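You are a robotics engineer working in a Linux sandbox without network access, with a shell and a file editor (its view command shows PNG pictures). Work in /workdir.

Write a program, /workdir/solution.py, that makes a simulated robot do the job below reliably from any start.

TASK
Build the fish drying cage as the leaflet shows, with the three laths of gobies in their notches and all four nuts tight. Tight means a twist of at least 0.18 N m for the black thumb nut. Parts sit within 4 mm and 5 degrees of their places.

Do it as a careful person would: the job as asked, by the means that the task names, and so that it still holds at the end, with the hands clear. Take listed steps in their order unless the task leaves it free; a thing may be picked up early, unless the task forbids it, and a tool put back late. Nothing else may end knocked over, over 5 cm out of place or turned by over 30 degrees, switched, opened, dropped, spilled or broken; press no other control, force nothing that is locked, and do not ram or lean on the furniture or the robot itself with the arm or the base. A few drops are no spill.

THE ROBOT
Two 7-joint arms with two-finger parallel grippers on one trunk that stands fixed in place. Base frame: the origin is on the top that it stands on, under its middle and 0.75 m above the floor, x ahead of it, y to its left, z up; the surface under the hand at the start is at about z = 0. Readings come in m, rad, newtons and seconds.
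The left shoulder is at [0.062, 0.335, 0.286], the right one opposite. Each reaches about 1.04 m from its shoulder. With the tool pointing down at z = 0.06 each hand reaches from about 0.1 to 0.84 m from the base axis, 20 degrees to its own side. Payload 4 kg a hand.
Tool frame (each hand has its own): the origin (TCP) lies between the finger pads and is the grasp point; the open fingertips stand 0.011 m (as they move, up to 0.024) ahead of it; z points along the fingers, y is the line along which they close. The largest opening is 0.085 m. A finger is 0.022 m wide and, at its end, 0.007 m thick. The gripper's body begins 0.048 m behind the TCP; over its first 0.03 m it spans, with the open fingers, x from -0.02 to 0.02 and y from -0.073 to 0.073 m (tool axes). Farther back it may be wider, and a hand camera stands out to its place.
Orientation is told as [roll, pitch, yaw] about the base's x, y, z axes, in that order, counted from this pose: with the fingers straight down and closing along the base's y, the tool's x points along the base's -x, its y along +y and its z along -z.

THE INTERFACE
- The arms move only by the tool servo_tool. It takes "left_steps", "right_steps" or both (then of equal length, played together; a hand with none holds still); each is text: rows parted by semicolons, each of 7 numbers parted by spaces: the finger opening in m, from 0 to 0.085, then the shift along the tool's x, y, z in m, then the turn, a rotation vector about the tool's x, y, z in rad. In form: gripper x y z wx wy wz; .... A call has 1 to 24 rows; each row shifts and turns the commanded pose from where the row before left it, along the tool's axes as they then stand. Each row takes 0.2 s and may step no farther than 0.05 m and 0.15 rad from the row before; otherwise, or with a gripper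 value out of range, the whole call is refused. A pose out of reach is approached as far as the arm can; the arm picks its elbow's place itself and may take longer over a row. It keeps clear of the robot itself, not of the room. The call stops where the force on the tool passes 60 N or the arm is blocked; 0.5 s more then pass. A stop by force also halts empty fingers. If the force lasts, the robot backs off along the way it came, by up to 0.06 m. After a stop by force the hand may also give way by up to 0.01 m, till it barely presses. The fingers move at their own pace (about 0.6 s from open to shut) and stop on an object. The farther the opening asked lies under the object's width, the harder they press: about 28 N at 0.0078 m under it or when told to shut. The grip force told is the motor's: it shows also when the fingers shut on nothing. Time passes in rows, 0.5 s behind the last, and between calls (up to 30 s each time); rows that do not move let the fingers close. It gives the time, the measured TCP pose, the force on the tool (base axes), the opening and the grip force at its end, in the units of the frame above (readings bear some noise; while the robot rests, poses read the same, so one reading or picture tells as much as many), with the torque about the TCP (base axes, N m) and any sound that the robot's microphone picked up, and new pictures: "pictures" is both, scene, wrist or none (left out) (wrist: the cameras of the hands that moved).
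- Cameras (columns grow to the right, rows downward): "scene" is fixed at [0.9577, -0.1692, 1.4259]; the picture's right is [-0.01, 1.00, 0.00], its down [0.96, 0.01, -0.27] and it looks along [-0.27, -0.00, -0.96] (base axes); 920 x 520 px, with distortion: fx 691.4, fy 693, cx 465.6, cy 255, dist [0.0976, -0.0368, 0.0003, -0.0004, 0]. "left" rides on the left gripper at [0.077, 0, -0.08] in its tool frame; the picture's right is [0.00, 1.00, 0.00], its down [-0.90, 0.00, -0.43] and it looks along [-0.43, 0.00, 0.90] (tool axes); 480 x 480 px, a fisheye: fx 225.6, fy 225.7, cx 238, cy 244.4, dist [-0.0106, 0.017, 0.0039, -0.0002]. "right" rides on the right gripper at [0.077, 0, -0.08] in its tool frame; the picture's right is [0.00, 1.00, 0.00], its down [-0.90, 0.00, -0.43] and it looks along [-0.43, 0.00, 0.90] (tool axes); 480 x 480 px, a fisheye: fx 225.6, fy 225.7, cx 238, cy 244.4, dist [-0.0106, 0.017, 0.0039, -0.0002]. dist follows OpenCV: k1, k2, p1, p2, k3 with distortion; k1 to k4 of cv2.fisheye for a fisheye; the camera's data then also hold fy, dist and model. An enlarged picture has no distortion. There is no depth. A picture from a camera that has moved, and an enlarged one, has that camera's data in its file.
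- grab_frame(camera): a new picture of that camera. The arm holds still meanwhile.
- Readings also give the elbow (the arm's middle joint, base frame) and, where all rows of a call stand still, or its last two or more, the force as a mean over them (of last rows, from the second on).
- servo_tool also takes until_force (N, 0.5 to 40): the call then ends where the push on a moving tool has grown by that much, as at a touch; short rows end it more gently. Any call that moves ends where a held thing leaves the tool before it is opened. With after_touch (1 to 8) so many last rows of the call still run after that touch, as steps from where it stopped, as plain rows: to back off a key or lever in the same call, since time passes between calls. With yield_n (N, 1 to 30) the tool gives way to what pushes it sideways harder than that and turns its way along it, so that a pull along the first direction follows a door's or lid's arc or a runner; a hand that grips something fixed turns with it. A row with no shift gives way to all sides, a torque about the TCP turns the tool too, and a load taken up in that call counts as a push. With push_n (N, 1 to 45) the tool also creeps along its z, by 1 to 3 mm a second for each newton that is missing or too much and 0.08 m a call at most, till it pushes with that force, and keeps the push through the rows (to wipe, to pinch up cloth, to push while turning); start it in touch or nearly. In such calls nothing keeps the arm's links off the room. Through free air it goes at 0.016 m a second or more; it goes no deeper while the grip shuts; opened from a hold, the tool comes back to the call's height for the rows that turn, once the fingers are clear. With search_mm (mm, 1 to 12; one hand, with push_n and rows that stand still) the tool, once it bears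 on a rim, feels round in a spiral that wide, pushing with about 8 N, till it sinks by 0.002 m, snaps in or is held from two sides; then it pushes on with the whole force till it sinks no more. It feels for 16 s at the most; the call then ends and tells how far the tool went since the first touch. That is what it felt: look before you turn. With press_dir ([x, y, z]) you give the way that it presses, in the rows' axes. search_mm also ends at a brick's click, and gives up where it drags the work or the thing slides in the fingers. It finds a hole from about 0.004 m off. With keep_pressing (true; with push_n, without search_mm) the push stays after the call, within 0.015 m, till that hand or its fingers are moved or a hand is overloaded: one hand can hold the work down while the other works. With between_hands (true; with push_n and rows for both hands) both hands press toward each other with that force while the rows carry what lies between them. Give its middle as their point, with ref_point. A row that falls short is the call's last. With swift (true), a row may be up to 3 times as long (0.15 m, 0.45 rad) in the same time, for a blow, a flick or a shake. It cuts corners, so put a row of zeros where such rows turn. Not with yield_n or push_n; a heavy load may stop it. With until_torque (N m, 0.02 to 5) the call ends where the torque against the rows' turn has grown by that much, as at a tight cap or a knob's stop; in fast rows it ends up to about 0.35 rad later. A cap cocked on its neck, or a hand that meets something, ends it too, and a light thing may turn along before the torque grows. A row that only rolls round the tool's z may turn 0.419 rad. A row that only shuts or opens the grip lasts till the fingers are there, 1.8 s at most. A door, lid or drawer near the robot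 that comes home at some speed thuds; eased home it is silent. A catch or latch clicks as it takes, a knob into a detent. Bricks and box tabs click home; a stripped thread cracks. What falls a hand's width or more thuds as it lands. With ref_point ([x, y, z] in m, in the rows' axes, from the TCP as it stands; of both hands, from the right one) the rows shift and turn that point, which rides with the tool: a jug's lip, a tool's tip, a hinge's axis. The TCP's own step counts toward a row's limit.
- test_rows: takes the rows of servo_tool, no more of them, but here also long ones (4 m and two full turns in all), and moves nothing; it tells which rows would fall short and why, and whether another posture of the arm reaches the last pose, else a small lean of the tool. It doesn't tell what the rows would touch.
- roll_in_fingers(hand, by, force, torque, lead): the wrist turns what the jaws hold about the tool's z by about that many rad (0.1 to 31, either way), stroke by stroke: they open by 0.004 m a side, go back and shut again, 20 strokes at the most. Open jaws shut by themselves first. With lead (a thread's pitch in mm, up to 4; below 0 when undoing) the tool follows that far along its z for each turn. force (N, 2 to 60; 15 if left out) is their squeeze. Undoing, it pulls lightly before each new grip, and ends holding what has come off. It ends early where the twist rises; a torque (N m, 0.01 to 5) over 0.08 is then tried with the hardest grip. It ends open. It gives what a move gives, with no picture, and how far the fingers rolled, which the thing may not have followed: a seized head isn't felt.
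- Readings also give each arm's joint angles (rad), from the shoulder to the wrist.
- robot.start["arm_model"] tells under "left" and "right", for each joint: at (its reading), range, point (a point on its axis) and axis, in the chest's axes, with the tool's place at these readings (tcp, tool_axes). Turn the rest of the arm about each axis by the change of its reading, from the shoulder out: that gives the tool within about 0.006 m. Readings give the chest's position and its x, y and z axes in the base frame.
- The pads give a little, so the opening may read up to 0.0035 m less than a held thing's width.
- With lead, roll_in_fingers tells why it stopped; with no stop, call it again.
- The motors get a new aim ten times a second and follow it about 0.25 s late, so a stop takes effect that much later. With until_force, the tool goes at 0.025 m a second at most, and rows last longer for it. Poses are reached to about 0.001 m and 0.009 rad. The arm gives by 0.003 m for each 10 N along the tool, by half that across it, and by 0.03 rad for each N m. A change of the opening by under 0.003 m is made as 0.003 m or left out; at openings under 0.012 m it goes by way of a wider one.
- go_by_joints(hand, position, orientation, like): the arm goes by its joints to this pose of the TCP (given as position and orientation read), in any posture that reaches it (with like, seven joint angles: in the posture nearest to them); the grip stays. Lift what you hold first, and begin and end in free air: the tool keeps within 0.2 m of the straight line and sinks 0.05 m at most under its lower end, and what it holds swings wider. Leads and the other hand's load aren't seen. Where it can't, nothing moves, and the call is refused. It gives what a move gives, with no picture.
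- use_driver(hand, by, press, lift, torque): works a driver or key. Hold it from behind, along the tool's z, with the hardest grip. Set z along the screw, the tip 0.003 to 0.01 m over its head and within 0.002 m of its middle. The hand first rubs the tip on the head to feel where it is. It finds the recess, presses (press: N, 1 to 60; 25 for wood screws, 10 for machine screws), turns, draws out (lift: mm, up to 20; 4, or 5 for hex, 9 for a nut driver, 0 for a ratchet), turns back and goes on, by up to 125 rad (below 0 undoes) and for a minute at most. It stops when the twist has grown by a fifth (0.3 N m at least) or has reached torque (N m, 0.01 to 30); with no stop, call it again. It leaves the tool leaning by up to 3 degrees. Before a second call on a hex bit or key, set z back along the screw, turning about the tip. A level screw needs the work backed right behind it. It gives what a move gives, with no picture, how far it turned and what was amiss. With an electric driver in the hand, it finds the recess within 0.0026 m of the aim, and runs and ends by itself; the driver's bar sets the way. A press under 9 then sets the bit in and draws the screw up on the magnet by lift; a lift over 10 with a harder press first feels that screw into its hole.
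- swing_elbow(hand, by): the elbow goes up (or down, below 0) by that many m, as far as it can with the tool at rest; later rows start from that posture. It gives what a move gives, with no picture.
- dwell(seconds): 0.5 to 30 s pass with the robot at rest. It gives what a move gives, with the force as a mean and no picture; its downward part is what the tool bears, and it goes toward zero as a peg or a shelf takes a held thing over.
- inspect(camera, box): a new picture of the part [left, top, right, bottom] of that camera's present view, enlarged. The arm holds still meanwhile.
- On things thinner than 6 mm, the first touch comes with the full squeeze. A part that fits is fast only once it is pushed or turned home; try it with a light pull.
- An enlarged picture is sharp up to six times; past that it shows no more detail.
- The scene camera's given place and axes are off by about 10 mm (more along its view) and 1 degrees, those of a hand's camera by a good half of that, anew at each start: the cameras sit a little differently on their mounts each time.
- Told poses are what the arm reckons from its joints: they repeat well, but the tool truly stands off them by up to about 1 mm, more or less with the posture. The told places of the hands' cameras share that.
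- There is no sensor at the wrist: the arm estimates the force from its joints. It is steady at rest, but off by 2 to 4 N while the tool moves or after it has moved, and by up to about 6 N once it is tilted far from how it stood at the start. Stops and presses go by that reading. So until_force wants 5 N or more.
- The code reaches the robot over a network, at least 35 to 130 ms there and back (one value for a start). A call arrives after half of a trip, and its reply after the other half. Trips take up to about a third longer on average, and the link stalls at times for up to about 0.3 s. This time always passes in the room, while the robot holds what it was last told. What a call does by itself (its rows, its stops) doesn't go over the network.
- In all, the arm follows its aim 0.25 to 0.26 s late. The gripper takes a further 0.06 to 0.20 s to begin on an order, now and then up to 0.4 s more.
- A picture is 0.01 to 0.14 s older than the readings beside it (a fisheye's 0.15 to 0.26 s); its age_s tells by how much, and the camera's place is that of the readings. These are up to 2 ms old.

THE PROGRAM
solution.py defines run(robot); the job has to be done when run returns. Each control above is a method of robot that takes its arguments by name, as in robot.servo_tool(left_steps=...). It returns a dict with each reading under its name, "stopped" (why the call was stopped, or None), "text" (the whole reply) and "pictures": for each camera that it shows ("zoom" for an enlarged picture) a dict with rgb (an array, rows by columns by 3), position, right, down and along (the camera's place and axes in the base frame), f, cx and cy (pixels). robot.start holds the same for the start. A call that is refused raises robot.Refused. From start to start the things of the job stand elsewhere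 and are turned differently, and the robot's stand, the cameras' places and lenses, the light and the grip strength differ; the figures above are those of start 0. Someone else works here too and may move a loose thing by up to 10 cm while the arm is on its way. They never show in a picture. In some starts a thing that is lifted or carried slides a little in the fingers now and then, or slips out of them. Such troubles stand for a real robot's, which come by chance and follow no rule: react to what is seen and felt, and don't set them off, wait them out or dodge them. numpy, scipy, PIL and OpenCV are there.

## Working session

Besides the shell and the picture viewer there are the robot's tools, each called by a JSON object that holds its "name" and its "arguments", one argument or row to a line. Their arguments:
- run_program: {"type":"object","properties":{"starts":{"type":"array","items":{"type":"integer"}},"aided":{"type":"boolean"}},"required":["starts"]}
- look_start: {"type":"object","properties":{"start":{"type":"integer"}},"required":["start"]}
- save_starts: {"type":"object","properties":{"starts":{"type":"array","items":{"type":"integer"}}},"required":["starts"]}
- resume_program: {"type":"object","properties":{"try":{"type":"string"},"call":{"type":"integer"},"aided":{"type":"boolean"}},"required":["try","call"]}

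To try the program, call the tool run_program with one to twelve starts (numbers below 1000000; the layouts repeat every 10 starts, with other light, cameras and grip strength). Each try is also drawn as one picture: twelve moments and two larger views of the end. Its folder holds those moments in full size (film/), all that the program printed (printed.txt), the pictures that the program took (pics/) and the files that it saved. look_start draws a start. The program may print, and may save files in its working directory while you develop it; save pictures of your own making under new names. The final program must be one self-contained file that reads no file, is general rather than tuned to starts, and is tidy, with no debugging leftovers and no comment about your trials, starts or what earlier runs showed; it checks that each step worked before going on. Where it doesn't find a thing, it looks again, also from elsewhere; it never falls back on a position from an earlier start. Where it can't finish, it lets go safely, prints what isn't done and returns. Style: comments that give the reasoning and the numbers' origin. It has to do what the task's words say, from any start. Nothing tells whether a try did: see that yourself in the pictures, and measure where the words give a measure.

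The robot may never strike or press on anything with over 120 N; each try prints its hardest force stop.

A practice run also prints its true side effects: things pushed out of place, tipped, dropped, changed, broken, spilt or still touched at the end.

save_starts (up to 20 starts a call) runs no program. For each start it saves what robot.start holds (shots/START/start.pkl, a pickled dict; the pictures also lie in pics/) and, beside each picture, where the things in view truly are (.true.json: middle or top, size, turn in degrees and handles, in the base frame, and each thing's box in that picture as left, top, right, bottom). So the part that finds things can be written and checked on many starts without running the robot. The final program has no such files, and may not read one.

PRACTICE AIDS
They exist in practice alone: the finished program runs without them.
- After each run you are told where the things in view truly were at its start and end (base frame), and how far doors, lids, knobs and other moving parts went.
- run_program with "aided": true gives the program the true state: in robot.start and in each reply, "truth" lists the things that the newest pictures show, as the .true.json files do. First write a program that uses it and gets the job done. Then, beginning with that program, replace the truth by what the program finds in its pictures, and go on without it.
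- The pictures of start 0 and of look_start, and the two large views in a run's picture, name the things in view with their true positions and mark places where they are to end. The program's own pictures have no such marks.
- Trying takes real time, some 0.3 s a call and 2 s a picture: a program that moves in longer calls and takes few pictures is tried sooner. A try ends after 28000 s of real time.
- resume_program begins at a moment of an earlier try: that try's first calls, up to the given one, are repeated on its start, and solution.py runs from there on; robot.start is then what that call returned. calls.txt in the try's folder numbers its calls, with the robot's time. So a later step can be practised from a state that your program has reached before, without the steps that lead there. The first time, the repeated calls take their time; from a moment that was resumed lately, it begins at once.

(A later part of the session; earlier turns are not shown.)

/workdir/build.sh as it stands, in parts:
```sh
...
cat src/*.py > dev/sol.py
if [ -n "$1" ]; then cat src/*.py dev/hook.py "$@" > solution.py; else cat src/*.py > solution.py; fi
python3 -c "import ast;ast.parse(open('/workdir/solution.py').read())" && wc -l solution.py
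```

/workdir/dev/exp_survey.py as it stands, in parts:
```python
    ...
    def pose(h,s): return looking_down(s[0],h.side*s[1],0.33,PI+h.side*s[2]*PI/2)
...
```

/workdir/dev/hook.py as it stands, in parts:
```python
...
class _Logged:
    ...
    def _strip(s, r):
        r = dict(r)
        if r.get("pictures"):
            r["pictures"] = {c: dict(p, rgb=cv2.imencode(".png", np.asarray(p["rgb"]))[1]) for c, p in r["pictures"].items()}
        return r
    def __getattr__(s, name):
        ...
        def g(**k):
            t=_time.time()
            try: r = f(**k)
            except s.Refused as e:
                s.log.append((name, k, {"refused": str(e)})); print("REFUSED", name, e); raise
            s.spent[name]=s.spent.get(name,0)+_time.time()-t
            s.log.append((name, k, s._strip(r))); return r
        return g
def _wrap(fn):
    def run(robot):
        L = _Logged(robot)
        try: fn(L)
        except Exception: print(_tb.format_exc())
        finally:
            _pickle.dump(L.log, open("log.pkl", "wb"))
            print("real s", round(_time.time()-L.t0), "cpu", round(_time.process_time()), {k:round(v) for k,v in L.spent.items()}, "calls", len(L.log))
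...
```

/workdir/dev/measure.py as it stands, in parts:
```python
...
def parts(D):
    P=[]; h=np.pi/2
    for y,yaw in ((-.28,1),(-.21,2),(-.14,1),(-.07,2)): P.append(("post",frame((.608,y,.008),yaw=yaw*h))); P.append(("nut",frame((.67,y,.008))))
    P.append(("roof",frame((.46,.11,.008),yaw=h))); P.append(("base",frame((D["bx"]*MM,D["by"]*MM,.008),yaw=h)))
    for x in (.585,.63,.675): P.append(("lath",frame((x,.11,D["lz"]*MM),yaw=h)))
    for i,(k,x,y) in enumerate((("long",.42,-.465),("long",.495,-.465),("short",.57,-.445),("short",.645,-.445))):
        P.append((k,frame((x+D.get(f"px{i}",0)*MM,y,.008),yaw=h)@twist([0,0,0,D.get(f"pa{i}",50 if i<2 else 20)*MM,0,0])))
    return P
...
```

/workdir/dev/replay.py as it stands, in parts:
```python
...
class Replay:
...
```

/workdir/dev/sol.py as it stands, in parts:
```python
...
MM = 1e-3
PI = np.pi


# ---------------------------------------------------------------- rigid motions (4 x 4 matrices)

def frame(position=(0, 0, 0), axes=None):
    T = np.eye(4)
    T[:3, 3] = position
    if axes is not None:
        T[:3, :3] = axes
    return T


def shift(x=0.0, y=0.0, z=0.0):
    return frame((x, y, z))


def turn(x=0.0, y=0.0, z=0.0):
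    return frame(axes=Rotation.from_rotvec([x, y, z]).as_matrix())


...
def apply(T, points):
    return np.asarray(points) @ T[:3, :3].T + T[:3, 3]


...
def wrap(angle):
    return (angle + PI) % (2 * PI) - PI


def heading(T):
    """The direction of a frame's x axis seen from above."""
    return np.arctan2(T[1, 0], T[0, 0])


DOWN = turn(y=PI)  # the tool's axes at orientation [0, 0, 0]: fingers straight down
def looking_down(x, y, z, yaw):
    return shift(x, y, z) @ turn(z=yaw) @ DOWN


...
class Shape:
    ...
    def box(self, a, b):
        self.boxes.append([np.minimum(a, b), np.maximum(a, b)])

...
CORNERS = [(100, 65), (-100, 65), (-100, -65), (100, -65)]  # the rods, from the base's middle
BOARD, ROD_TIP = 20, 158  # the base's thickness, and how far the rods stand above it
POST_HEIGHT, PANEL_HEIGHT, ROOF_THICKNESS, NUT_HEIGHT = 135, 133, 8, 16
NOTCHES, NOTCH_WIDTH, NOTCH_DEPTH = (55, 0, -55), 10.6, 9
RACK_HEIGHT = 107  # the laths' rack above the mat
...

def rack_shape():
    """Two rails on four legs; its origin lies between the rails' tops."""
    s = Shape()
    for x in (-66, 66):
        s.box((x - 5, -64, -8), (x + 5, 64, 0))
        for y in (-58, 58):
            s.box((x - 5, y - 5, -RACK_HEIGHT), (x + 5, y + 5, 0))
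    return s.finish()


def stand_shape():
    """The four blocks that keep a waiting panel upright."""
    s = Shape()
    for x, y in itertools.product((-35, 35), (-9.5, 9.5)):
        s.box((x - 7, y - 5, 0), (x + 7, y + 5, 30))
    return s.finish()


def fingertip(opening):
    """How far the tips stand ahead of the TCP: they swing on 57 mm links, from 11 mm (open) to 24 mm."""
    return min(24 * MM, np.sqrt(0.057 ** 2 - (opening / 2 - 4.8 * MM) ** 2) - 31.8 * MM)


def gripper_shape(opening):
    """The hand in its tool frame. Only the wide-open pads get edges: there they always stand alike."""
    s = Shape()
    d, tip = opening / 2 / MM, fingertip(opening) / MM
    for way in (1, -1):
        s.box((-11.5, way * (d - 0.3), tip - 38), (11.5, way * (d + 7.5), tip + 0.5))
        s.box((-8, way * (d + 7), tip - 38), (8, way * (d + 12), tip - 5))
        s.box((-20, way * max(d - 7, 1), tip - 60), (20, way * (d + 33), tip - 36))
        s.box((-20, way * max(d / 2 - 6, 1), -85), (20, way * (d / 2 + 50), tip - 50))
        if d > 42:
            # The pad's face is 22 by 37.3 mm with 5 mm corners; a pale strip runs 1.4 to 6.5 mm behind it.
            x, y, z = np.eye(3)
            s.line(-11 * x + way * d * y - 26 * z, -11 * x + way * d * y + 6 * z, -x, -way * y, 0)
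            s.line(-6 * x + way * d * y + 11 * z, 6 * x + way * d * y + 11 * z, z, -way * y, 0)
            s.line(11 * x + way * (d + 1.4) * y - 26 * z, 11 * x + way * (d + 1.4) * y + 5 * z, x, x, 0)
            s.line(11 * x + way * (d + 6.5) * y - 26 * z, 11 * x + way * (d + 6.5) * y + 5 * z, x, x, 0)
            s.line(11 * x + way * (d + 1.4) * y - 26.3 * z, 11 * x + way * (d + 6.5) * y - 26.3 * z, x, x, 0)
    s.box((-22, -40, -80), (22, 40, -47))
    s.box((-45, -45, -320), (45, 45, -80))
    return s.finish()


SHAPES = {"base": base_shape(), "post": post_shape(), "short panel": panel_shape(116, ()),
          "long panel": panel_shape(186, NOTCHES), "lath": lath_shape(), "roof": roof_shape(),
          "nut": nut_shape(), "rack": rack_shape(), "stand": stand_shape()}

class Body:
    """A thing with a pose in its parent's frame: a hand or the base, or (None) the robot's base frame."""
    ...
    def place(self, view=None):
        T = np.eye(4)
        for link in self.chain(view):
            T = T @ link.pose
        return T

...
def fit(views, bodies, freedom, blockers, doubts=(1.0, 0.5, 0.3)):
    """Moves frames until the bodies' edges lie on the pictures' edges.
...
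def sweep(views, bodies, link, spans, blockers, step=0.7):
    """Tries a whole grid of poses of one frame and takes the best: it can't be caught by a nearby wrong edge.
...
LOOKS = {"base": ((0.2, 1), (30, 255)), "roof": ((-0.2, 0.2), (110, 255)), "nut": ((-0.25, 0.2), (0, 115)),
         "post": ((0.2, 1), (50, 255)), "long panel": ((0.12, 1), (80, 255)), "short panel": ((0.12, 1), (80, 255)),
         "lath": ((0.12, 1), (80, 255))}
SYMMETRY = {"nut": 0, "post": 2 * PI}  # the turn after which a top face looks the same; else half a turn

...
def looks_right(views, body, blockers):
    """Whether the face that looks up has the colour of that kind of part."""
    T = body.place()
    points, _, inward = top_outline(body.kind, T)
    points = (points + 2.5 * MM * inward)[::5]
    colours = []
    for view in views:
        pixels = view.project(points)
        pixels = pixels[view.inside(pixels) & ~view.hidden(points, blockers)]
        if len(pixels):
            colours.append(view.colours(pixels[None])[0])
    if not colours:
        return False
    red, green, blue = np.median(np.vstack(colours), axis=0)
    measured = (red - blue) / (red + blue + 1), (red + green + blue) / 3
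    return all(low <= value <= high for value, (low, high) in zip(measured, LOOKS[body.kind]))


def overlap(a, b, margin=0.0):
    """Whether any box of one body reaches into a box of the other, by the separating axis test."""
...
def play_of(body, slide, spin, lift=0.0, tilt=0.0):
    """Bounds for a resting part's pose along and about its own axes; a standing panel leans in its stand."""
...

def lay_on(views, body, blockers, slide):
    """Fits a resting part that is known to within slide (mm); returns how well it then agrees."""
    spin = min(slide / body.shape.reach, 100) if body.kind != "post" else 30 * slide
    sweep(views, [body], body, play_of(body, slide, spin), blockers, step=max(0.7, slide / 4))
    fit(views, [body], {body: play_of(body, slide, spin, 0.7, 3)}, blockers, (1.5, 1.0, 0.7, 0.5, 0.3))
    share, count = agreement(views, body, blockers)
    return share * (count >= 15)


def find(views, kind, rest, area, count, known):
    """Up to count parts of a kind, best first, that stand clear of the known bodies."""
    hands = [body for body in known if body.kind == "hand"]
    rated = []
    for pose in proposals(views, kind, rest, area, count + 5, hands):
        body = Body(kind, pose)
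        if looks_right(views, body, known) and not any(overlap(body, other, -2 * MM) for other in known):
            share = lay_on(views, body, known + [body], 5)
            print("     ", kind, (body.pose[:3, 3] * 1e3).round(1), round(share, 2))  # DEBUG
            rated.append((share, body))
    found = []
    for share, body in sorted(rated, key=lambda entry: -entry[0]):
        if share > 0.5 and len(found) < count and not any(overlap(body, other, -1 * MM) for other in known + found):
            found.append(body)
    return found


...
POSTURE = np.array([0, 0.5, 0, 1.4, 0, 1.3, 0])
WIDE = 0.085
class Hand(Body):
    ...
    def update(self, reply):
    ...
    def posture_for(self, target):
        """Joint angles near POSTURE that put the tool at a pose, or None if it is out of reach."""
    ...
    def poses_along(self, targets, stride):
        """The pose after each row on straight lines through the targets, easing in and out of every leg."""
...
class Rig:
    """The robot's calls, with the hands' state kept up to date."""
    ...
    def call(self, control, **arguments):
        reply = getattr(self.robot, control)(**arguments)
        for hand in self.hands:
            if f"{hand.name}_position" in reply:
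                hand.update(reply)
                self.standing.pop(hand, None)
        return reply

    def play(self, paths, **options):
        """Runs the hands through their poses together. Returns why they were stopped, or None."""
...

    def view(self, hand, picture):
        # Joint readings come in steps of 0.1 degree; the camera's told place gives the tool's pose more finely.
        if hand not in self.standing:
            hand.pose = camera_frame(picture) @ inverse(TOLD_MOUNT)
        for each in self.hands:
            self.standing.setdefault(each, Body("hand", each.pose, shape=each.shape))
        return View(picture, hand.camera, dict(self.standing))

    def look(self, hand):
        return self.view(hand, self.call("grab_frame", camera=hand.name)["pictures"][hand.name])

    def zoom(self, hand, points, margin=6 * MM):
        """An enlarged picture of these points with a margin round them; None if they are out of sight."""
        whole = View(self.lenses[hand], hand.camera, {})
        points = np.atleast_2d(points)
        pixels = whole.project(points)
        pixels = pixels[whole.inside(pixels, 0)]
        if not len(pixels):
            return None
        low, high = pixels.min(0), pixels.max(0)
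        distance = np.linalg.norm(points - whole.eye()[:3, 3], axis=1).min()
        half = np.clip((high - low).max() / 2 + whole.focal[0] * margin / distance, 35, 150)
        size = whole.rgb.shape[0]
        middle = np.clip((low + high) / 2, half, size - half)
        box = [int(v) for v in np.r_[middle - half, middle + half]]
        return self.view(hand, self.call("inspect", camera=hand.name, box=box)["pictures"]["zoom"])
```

View /tmp/a.png

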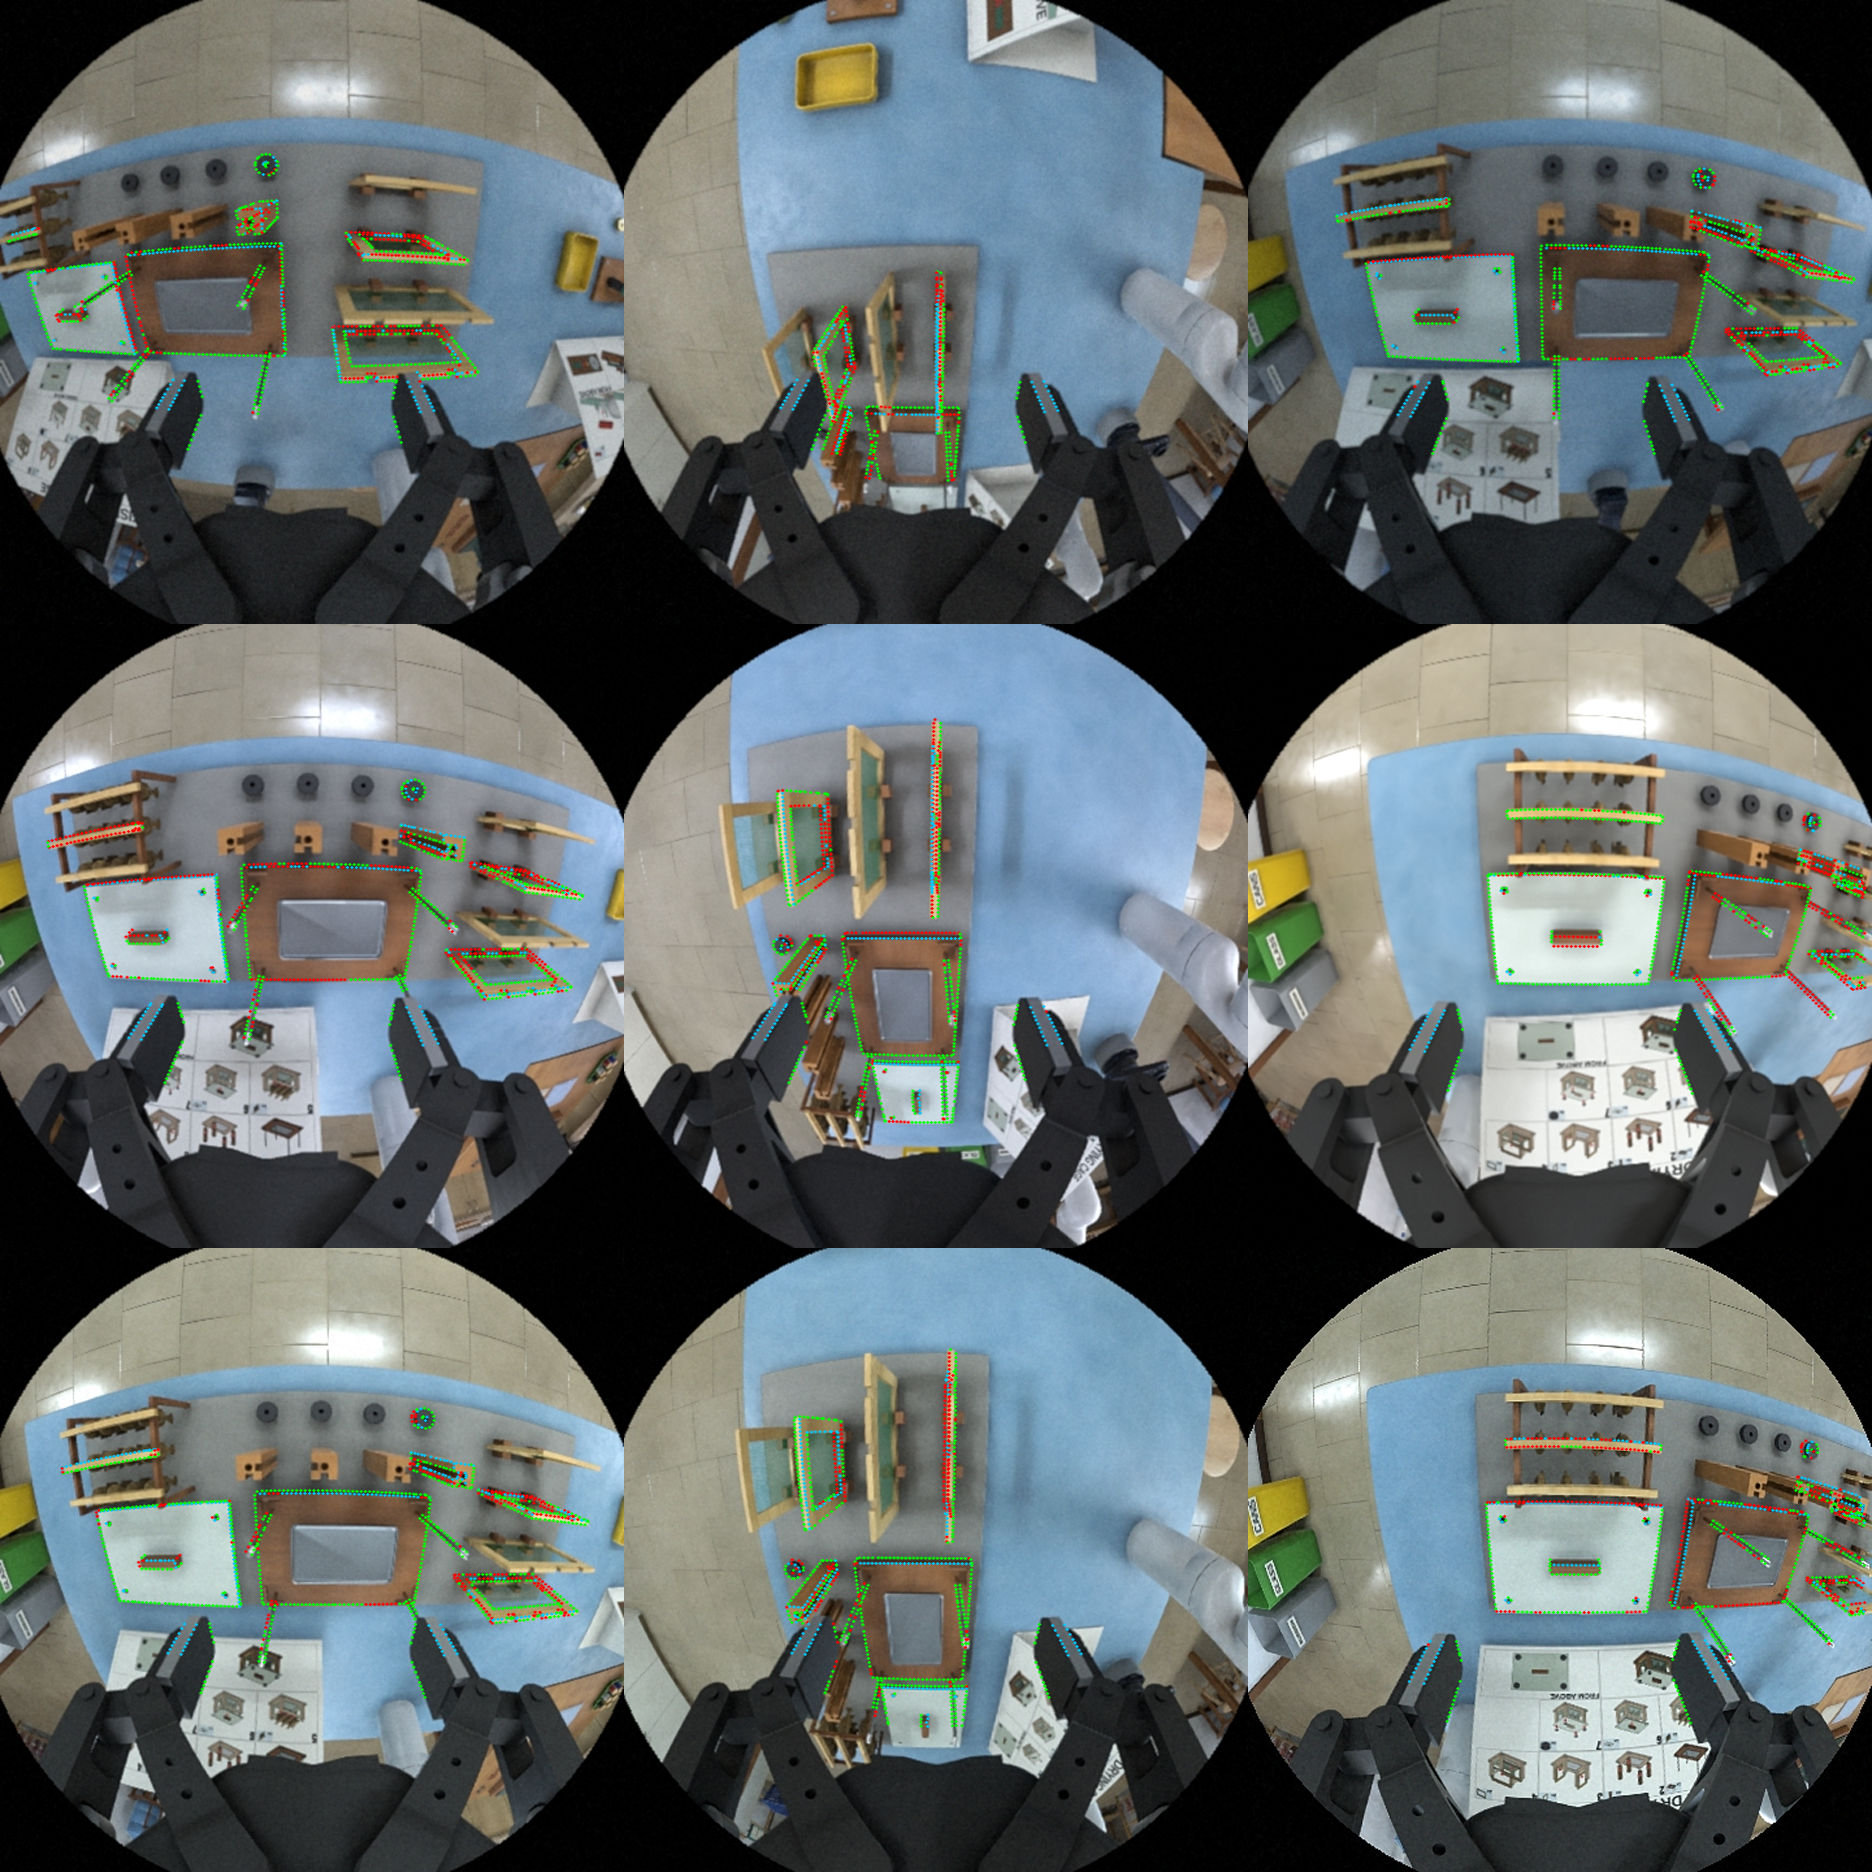

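```bash
cd /workdir && python3 - <<'EOF'
p='src/40_search.py'
s=open(p).read()
a=s.index('LOOKS ='); b=s.index('SYMMETRY')
s=s[:a]+'''WOOD, PALE, BLACK = ((0.09, 1), (30, 255)), ((-0.25, 0.13), (100, 255)), ((-0.25, 0.22), (0, 130))
'''+s[b:]
s=s.replace('''    red, green, blue = np.median(np.vstack(colours), axis=0)
    measured = (red - blue) / (red + blue + 1), (red + green + blue) / 3
    return all(low <= value <= high for value, (low, high) in zip(measured, LOOKS[body.kind]))
''','''    red, green, blue = np.vstack(colours).T
    measured = np.percentile((red - blue) / (red + blue + 1), 70), np.median(red + green + blue) / 3
    ranges = {"roof": PALE, "nut": BLACK}.get(body.kind, WOOD)
    return all(low <= value <= high for value, (low, high) in zip(measured, ranges))
''')
s=s.replace('''            print("     ", kind, (body.pose[:3, 3] * 1e3).round(1), round(share, 2))  # DEBUG
''','''            note("     ", kind, body.pose[:3, 3] * 1e3, round(share, 2))  # DEBUG
''')
s=s.replace("share > 0.5 and","share > SURE and")
s=s.replace('''def lay_on(''','''SURE = 0.62  # a part agrees with 0.7 to 0.95 of its outline where it is, and with under 0.6 elsewhere


def lay_on(''')
open(p,'w').write(s)

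p='src/20_shapes.py'
s=open(p).read()
a=s.index('def rack_shape'); b=s.index('def fingertip')
s=s[:a]+s[b:]
s=s.replace(''', "rack": rack_shape(), "stand": stand_shape()}''','}')
s=s.replace('''def gripper_shape(opening):''','''def gripper_shape(opening, with_camera=False):''')
s=s.replace('''    s.box((-45, -45, -320), (45, 45, -80))
''','''    s.box((-45, -45, -320), (45, 45, -80))
    if with_camera:
        s.box((20, -25, -110), (100, 25, -60))
''')
open(p,'w').write(s)

p='src/10_head.py'
s=open(p).read()
s=s.replace('''PI = np.pi
''','''PI = np.pi
np.set_printoptions(precision=1, suppress=True, linewidth=200)  # DEBUG
NOTES = []  # DEBUG
def note(*a): NOTES.append(" ".join(str(x) for x in a))  # DEBUG
''')
s+='''

def raised(T, height):
    return shift(z=height) @ T
'''
open(p,'w').write(s)

p='src/50_arms.py'
s=open(p).read()
s=s.replace('''    def view(self, hand, picture):''','''    def set_grip(self, hand, opening):
        hand.grip = opening
        self.play({hand: [hand.aim]})
        self.play({hand: [hand.aim]})

    def view(self, hand, picture):''')
s=s.replace("35, 150)","35, 100)")
open(p,'w').write(s)

p='dev/hook.py'
s=open(p).read()
s=s.replace('''            _pickle.dump(L.log, open("log.pkl", "wb"))''','''            _pickle.dump(L.log, open("log.pkl", "wb")); open("notes.txt", "w").write("\\n".join(NOTES)+"\\n")''')
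s=s.replace('''            s.log.append((name, k, s._strip(r))); return r''','''            s.log.append((name, k, s._strip(r)))
            if r.get("stopped") or name in ("roll_in_fingers",) or "search_mm" in k or "sound" in r["text"].lower():
                note("   call", len(s.log)-1, name, "STOP", r.get("stopped"), "|", " / ".join(l for l in r["text"].split("\\n") if not l.startswith(("left_","right_","chest")))[:400])
            return r''')
open(p,'w').write(s)
EOF
cat > src/60_bench.py <<'EOF'


# ---------------------------------------------------------------- what stands where

KIT = {"base": 1, "roof": 1, "long panel": 2, "lath": 3, "short panel": 2, "post": 4, "nut": 4}  # largest first
WORK_AREA = ((0.25, -0.72), (0.82, 0.72))  # all that the two hands can reach with the fingers down
MAT = 8 * MM  # the kit's mat above the table; the base's measured height corrects it
# Where a hand looks from (x, y to its own side, quarter turns). Turning the camera between pictures lets
# its tilt on the mount be told from the parts' places. The second round is for what the first one misses.
ROUNDS = (((0.56, 0.46, 0), (0.44, 0.40, 1), (0.47, 0.22, -1), (0.56, 0.13, 0)),
          ((0.62, 0.52, 1), (0.38, 0.55, 0), (0.60, 0.30, -1), (0.42, 0.13, 0)))
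LOOKOUT = 0.33  # height of the fingers for looking round: well over the rods, whose tips are at 0.19


class Trouble(Exception):
    """A step did not work out."""


class Bench:
    """The kit's parts as they were last seen."""

    def __init__(self, rig):
        self.rig, self.parts, self.base, self.mat = rig, [], None, MAT

    def bodies(self):
        return self.rig.hands + self.parts

    def of_kind(self, kind):
        return [part for part in self.parts if part.kind == kind]

    def resting(self, kind):
        return shift(z=self.mat + {"base": BOARD, "lath": RACK_HEIGHT}.get(kind, 0) * MM)

    def survey(self):
        """Calibrates the hand cameras and finds the whole kit."""
        rig, views = self.rig, []
        rig.play({hand: hand.poses_along([raised(hand.aim, 0.36 - hand.aim[2, 3])], 0.045) for hand in rig.hands})
        for hand in rig.hands:
            rig.take_posture(hand, looking_down(0.52, hand.side * 0.33, 0.36, PI))
        for stations in ROUNDS:
            for pair in zip(stations, stations[::-1]):  # the hands go the same way, so they stay far apart
                poses = [looking_down(x, hand.side * y, LOOKOUT, PI + hand.side * k * PI / 2) for hand, (x, y, k) in zip(rig.hands, pair)]
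                rig.play({hand: hand.poses_along([pose], 0.045) + [pose] * 2 for hand, pose in zip(rig.hands, poses)})
                views += [rig.look(hand) for hand in rig.hands]
            if stations is ROUNDS[0]:
                views += [view for hand in rig.hands for view in self.see_fingers(hand, views)]
            whole = [view for view in views if view.fisheye is not None]
            for kind, count in KIT.items():
                missing = count - len(self.of_kind(kind))
                if missing:
                    self.parts += find(whole, kind, self.resting(kind), WORK_AREA, missing, self.bodies())
                if kind in ("roof", "nut"):  # after the two boards, and after all parts
                    self.calibrate(views)
            if len(self.parts) == sum(KIT.values()):
                return
        raise Trouble("not found: " + ", ".join(kind for kind, count in KIT.items() if len(self.of_kind(kind)) < count))

    def see_fingers(self, hand, views):
        """Finds a camera's place on its hand from the open fingers; the task sheet gives it to about 6 mm."""
        own = [view for view in views if view.camera is hand.camera]
        sweep(own, [hand], hand.camera, (18, 18, 22, 0, 0, 0), [], step=1.3)
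        fit(own, [hand], {hand.camera: (6, 6, 6, 12, 12, 12)}, [], (1.5, 1, 0.7, 0.5))
        pads = [[(x, way * (WIDE / 2 + 3 * MM), z) for x in (-0.011, 0.011) for z in (-0.026, 0.011)] for way in (1, -1)]
        close = [self.rig.zoom(hand, apply(hand.pose, pad)) for pad in pads]
        fit(own + close, [hand], {hand.camera: (6, 6, 6, 12, 12, 12)}, [], (0.7, 0.5, 0.3))
        return close

    def calibrate(self, views):
        """Fits the cameras' mounts and all parts together; the arms' own reckoning may be off a little, too."""
        freedom = {part: play_of(part, 3, 30, 3 if part.kind in ("base", "lath") else 1, 2) for part in self.parts}
        freedom.update({hand.camera: (1, 1, 1, 10, 10, 10) for hand in self.rig.hands})
        freedom.update({view.hands[view.camera.parent]: (0.3, 0.3, 0.3, 1, 1, 1) for view in views})
        fit(views, self.bodies(), freedom, self.bodies(), (1.5, 1, 0.7, 0.5, 0.3))
        for self.base in self.of_kind("base"):
            self.mat = self.base.pose[2, 3] - BOARD * MM
EOF
cat > src/70_plan.py <<'EOF'


# ---------------------------------------------------------------- where parts go, and how they are held

class Seat:
    """A part's place in the cage, in the base's frame. entry is how far above it the fit begins (m)."""

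    def __init__(self, kind, x, y, z, yaw, entry):
        self.kind, self.entry, self.part = kind, entry * MM, None
        self.nominal = shift(x * MM, y * MM, z * MM) @ turn(z=yaw)

    def variants(self):
        """The turns that look the same once the part is in."""
        count = {"post": 1, "nut": 8}.get(self.kind, 2)
        return [turn(z=2 * PI * k / count) for k in range(count)]


def leaflet():
    """The leaflet's steps 2 to 7 (step 1 is the base itself), each with its seats."""
    (a, b), top = CORNERS[0], POST_HEIGHT + ROOF_THICKNESS
    # A post's grooves face its two neighbours; a lath's lower bar meets the panels first.
    return [[Seat("post", x, y, 0, PI + k * PI / 2, ROD_TIP) for k, (x, y) in enumerate(CORNERS)],
            [Seat("short panel", x, 0, 0, PI / 2, POST_HEIGHT) for x in (a, -a)],
            [Seat("long panel", 0, y, 0, 0, POST_HEIGHT) for y in (b, -b)],
            [Seat("lath", x, 0, PANEL_HEIGHT - NOTCH_DEPTH, PI / 2, NOTCH_DEPTH + 7) for x in NOTCHES],
            [Seat("roof", 0, 0, POST_HEIGHT, 0, ROD_TIP - POST_HEIGHT)],
            [Seat("nut", x, y, top, 0, ROD_TIP - top) for x, y in CORNERS]]


# How wide each part is in the fingers and at what height of it the fingertips end (mm): over the whole top
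# bar of a panel, short of a lath's fish, clear of the roof's board and of what a nut rests on.
HOLDS = {"post": (24, POST_HEIGHT - 32), "short panel": (6, PANEL_HEIGHT - 21), "long panel": (6, PANEL_HEIGHT - 27),
         "lath": (8, -5), "roof": (15.6, ROOF_THICKNESS + 3), "nut": (28, 2.5)}
SLACK = 18 * MM  # the fingers open this much wider than the part


def grasps(kind):
    """Tool poses in a part's frame, each with its lean. Leaning about the closing axis adds reach."""
    width, height = HOLDS[kind]
    count = {"post": 4, "nut": 8}.get(kind, 2)
    for lean in (0,) if kind in ("nut", "post") else (0, 0.2, -0.2, 0.35, -0.35):
        for k in range(count):
            # A leaning pad's lower corner dips by about 7 mm times the lean.
            tips = shift(z=(height + 7 * abs(lean)) * MM) @ turn(z=2 * PI * k / count) @ DOWN
            yield tips @ turn(y=lean) @ shift(z=-fingertip(width * MM)), abs(lean)


class Plan:
    """Which hand takes which part to which seat, and how."""

    def __init__(self, hand, part, grasp, seat, variant):
        self.hand, self.part, self.grasp, self.seat, self.variant = hand, part, grasp, seat, variant


def clearance(bench, part):
    """The height for a part's origin at which it passes over everything, the roof's handle included."""
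    return bench.base.pose[2, 3] + (ROD_TIP + 25) * MM - part.shape.corners[:, 2].min()


def choose(bench, parts, seats):
    """The most comfortable way to bring one of the parts to one of the seats, or None."""
    options = []
    for hand, part, seat in itertools.product(bench.rig.hands, parts, seats):
        for (grasp, lean), variant in itertools.product(grasps(part.kind), seat.variants()):
            ends = [part.place(), bench.base.pose @ seat.nominal @ variant]
            cost = 10 * lean + 0.2 * np.linalg.norm(hand.aim[:2, 3] - ends[0][:2, 3])
            for tool in (T @ grasp for T in ends):
                way = tool[:2, 3] - hand.shoulder[:2]
                roll = wrap(heading(tool) - np.arctan2(way[1], way[0]))
                cost += 20 * max(np.linalg.norm(way) - 0.55, 0) + 0.2 * roll ** 2
            options.append((cost, ends, Plan(hand, part, grasp, seat, variant)))
    for _, ends, plan in sorted(options, key=lambda option: option[0]):
        bulk = gripper_shape(HOLDS[plan.part.kind][0] * MM + SLACK, with_camera=True)
        others = [other for other in bench.parts if other is not plan.part]
        if any(overlap(Body("hand", T @ plan.grasp, shape=bulk), other, 1 * MM) for T in ends for other in others):
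            continue
        ends += [raised(T, clearance(bench, plan.part) - T[2, 3]) for T in ends]
        if all(plan.hand.posture_for(T @ plan.grasp) is not None for T in ends[::-1]):
            return plan
    return None
EOF
python3 - <<'EOF'
p='/workdir/src/50_arms.py'
s=open(p).read()
s=s.replace('''    def set_grip(self''','''    def take_posture(self, hand, pose):
        orientation = Rotation.from_matrix((pose @ DOWN)[:3, :3]).as_euler("xyz")
        self.call("go_by_joints", hand=hand.name, position=pose[:3, 3].tolist(), orientation=orientation.tolist(), like=POSTURE.tolist())
        hand.aim = pose

    def set_grip(self''')
open(p,'w').write(s)
EOF
./build.sh dev/exp_survey.py; cat > dev/t6.py <<'EOF'
from replay import *
import sol as S, time
np.set_printoptions(precision=2,suppress=True,linewidth=170)
for st,dy in ((0,0),(1,.2)):
    rig=S.Rig(Replay(f"008_start{st}")); b=S.Bench(rig)
    def add(k,x,y,z,yaw=90): b.parts.append(S.Body(k,S.shift(x,y+dy,z)@S.turn(z=np.radians(yaw))))
    add("base",.473,-.175,.028); b.base=b.parts[0]; add("roof",.46,.11,.008)
    for x in(.42,.495): add("long panel",x,-.465,.008)
    for x in(.57,.645): add("short panel",x,-.445,.008)
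    for x in(.585,.63,.675): add("lath",x,.11,.115)
    for y,yaw in((-.28,90),(-.21,180),(-.14,90),(-.07,180)): add("post",.608,y,.008,yaw); add("nut",.67,y,.008,0)
    for seats in S.leaflet():
        while any(s.part is None for s in seats):
            t=time.time()
            p=S.choose(b,[q for q in b.of_kind(seats[0].kind) if all(s.part is not q for s in seats)],[s for s in seats if s.part is None])
            if p is None: print("NO PLAN",seats[0].kind); break
            A=p.part.place()@p.grasp; p.part.pose=b.base.pose@p.seat.nominal@p.variant; B=p.part.pose@p.grasp; p.seat.part=p.part; p.hand.aim=B
            print(st,p.part.kind,p.hand.name,A[:3,3],round(np.degrees(S.heading(A))),A[:2,2],"->",B[:3,3],round(np.degrees(S.heading(B))),B[:2,2],round(time.time()-t,1),p.hand.posture_for(S.raised(B,S.clearance(b,p.part)-p.part.pose[2,3])))
EOF
cd dev && python3 t6.py
```

```text
998 solution.py
0 post right [ 0.61 -0.28  0.14] 0 [-0.  0.] -> [ 0.54 -0.28  0.15] 0 [-0.  0.] 0.0 [ 0.11  0.41  0.    1.24 -0.    1.49 -0.11]
0 post right [ 0.61 -0.21  0.14] 0 [-0.  0.] -> [ 0.54 -0.07  0.15] 0 [-0.  0.] 0.0 [ 0.49  0.57  0.01  0.98 -0.01  1.59 -0.48]
0 post right [ 0.61 -0.14  0.14] 90 [-0. -0.] -> [ 0.41 -0.27  0.15] 0 [-0.  0.] 0.0 [ 0.15  0.1  -0.01  1.65  0.    1.39 -0.15]
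0 post right [ 0.61 -0.07  0.14] 0 [-0.  0.] -> [ 0.41 -0.07  0.15] 90 [-0. -0.] 0.0 [ 0.63  0.29 -0.    1.42  0.    1.44  0.94]
0 short panel right [ 0.57 -0.45  0.14] -90 [0. 0.] -> [ 0.47 -0.28  0.16] 0 [-0.  0.] 0.0 [ 0.13  0.25 -0.    1.44  0.    1.45 -0.13]
0 short panel right [ 0.65 -0.45  0.14] -90 [0. 0.] -> [ 0.47 -0.07  0.16] 0 [-0.  0.] 0.0 [ 0.55  0.42  0.    1.2  -0.    1.53 -0.55]
0 long panel right [ 0.42 -0.47  0.14] -90 [0. 0.] -> [ 0.41 -0.17  0.16] 90 [-0. -0.] 0.0 [ 0.41  0.17 -0.    1.56  0.    1.41  1.15]
0 long panel right [ 0.49 -0.47  0.14] -90 [0. 0.] -> [ 0.54 -0.18  0.16] 90 [-0. -0.] 0.0 [ 0.31  0.46  0.    1.15 -0.    1.53  1.26]
0 lath left [0.58 0.11 0.13] -90 [0. 0.] -> [ 0.47 -0.12  0.17] 0 [-0.  0.] 0.0 [ 0.83  0.8   0.02  0.59 -0.01  1.76 -0.82]
0 lath left [0.63 0.11 0.13] -90 [-0.  -0.2] -> [ 0.47 -0.17  0.17] 0 [ 0.2 -0. ] 0.7 [ 0.98  0.8   0.06  0.6   0.12  1.63 -0.93]
0 lath left [0.68 0.12 0.13] -90 [-0.   -0.34] -> [ 0.46 -0.23  0.17] 0 [ 0.34 -0.  ] 0.7 [ 1.1   0.89  0.1   0.46  0.22  1.62 -1.01]
0 roof right [0.46 0.11 0.04] 90 [-0. -0.] -> [ 0.47 -0.17  0.2 ] 90 [-0. -0.] 0.0 [ 0.35  0.37 -0.    1.6   0.    1.17  1.21]
0 nut right [ 0.67 -0.28  0.03] 0 [-0.  0.] -> [ 0.54 -0.28  0.2 ] 0 [-0.  0.] 0.1 [ 0.11  0.46 -0.    1.48  0.    1.2  -0.11]
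0 nut right [ 0.67 -0.21  0.03] 0 [-0.  0.] -> [ 0.41 -0.07  0.2 ] 45 [-0. -0.] 0.1 [ 0.63  0.36 -0.    1.65  0.    1.13  0.15]
0 nut right [ 0.67 -0.14  0.03] 0 [-0.  0.] -> [ 0.41 -0.27  0.2 ] 0 [-0.  0.] 0.0 [ 0.15  0.19 -0.01  1.89  0.    1.06 -0.16]
0 nut right [ 0.67 -0.07  0.03] 45 [-0. -0.] -> [ 0.54 -0.07  0.2 ] 45 [-0. -0.] 0.0 [ 0.49  0.6   0.01  1.24 -0.    1.3   0.3 ]
1 post left [0.61 0.13 0.14] 0 [-0.  0.] -> [0.54 0.12 0.15] 0 [-0.  0.] 0.0 [ 0.41  0.51  0.01  1.08 -0.    1.55 -0.4 ]
1 post right [ 0.61 -0.08  0.14] 0 [-0.  0.] -> [ 0.54 -0.07  0.15] 0 [-0.  0.] 0.0 [ 0.49  0.57  0.01  0.98 -0.01  1.6  -0.48]
1 post left [0.61 0.06 0.14] 0 [-0.  0.] -> [ 0.41 -0.07  0.15] -90 [0. 0.] 0.0 [ 0.86  0.55  0.01  1.01 -0.    1.58  0.72]
NO PLAN post
1 short panel right [ 0.57 -0.24  0.14] 90 [-0. -0.] -> [ 0.47 -0.07  0.16] 0 [-0.  0.] 0.0 [ 0.55  0.42  0.    1.2  -0.    1.53 -0.55]
1 short panel right [ 0.65 -0.24  0.14] 90 [-0. -0.] -> [0.47 0.13 0.16] 0 [-0.  0.] 0.0 [ 0.84  0.84  0.02  0.44 -0.02  1.86 -0.83]
1 long panel right [ 0.42 -0.27  0.14] 90 [-0. -0.] -> [0.41 0.03 0.16] 90 [-0. -0.] 0.0 [ 0.8   0.45  0.    1.17 -0.    1.52  0.78]
1 long panel right [ 0.49 -0.27  0.14] 90 [-0. -0.] -> [0.54 0.03 0.16] 90 [-0. -0.] 0.0 [ 0.64  0.74  0.02  0.65 -0.01  1.75  0.94]
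1 lath left [0.58 0.31 0.13] -90 [0. 0.] -> [0.47 0.08 0.17] 0 [-0.  0.] 0.0 [ 0.54  0.42  0.    1.26 -0.    1.46 -0.54]
1 lath left [0.63 0.31 0.13] -90 [0. 0.] -> [0.47 0.03 0.17] 0 [-0.  0.] 0.0 [ 0.64  0.49  0.01  1.14 -0.    1.51 -0.63]
1 lath left [0.68 0.31 0.13] -90 [0. 0.] -> [ 0.47 -0.03  0.17] 0 [-0.  0.] 0.0 [ 0.72  0.59  0.01  0.98 -0.01  1.58 -0.71]
1 roof left [0.46 0.31 0.04] -90 [0. 0.] -> [0.47 0.03 0.2 ] -90 [0. 0.] 0.0 [ 0.63  0.53  0.    1.34 -0.    1.27  0.94]
1 nut left [0.67 0.13 0.03] 0 [-0.  0.] -> [ 0.41 -0.07  0.2 ] -45 [-0.  0.] 0.1 [ 0.86  0.59  0.    1.27 -0.    1.28 -0.07]
1 nut right [ 0.67 -0.08  0.03] 45 [-0. -0.] -> [ 0.54 -0.07  0.2 ] 45 [-0. -0.] 0.1 [ 0.49  0.6   0.01  1.24 -0.    1.3   0.3 ]
1 nut left [0.67 0.06 0.03] -45 [-0.  0.] -> [0.41 0.13 0.2 ] -45 [-0.  0.] 0.0 [ 0.52  0.3  -0.01  1.74  0.    1.11  0.25]
NO PLAN nut
```

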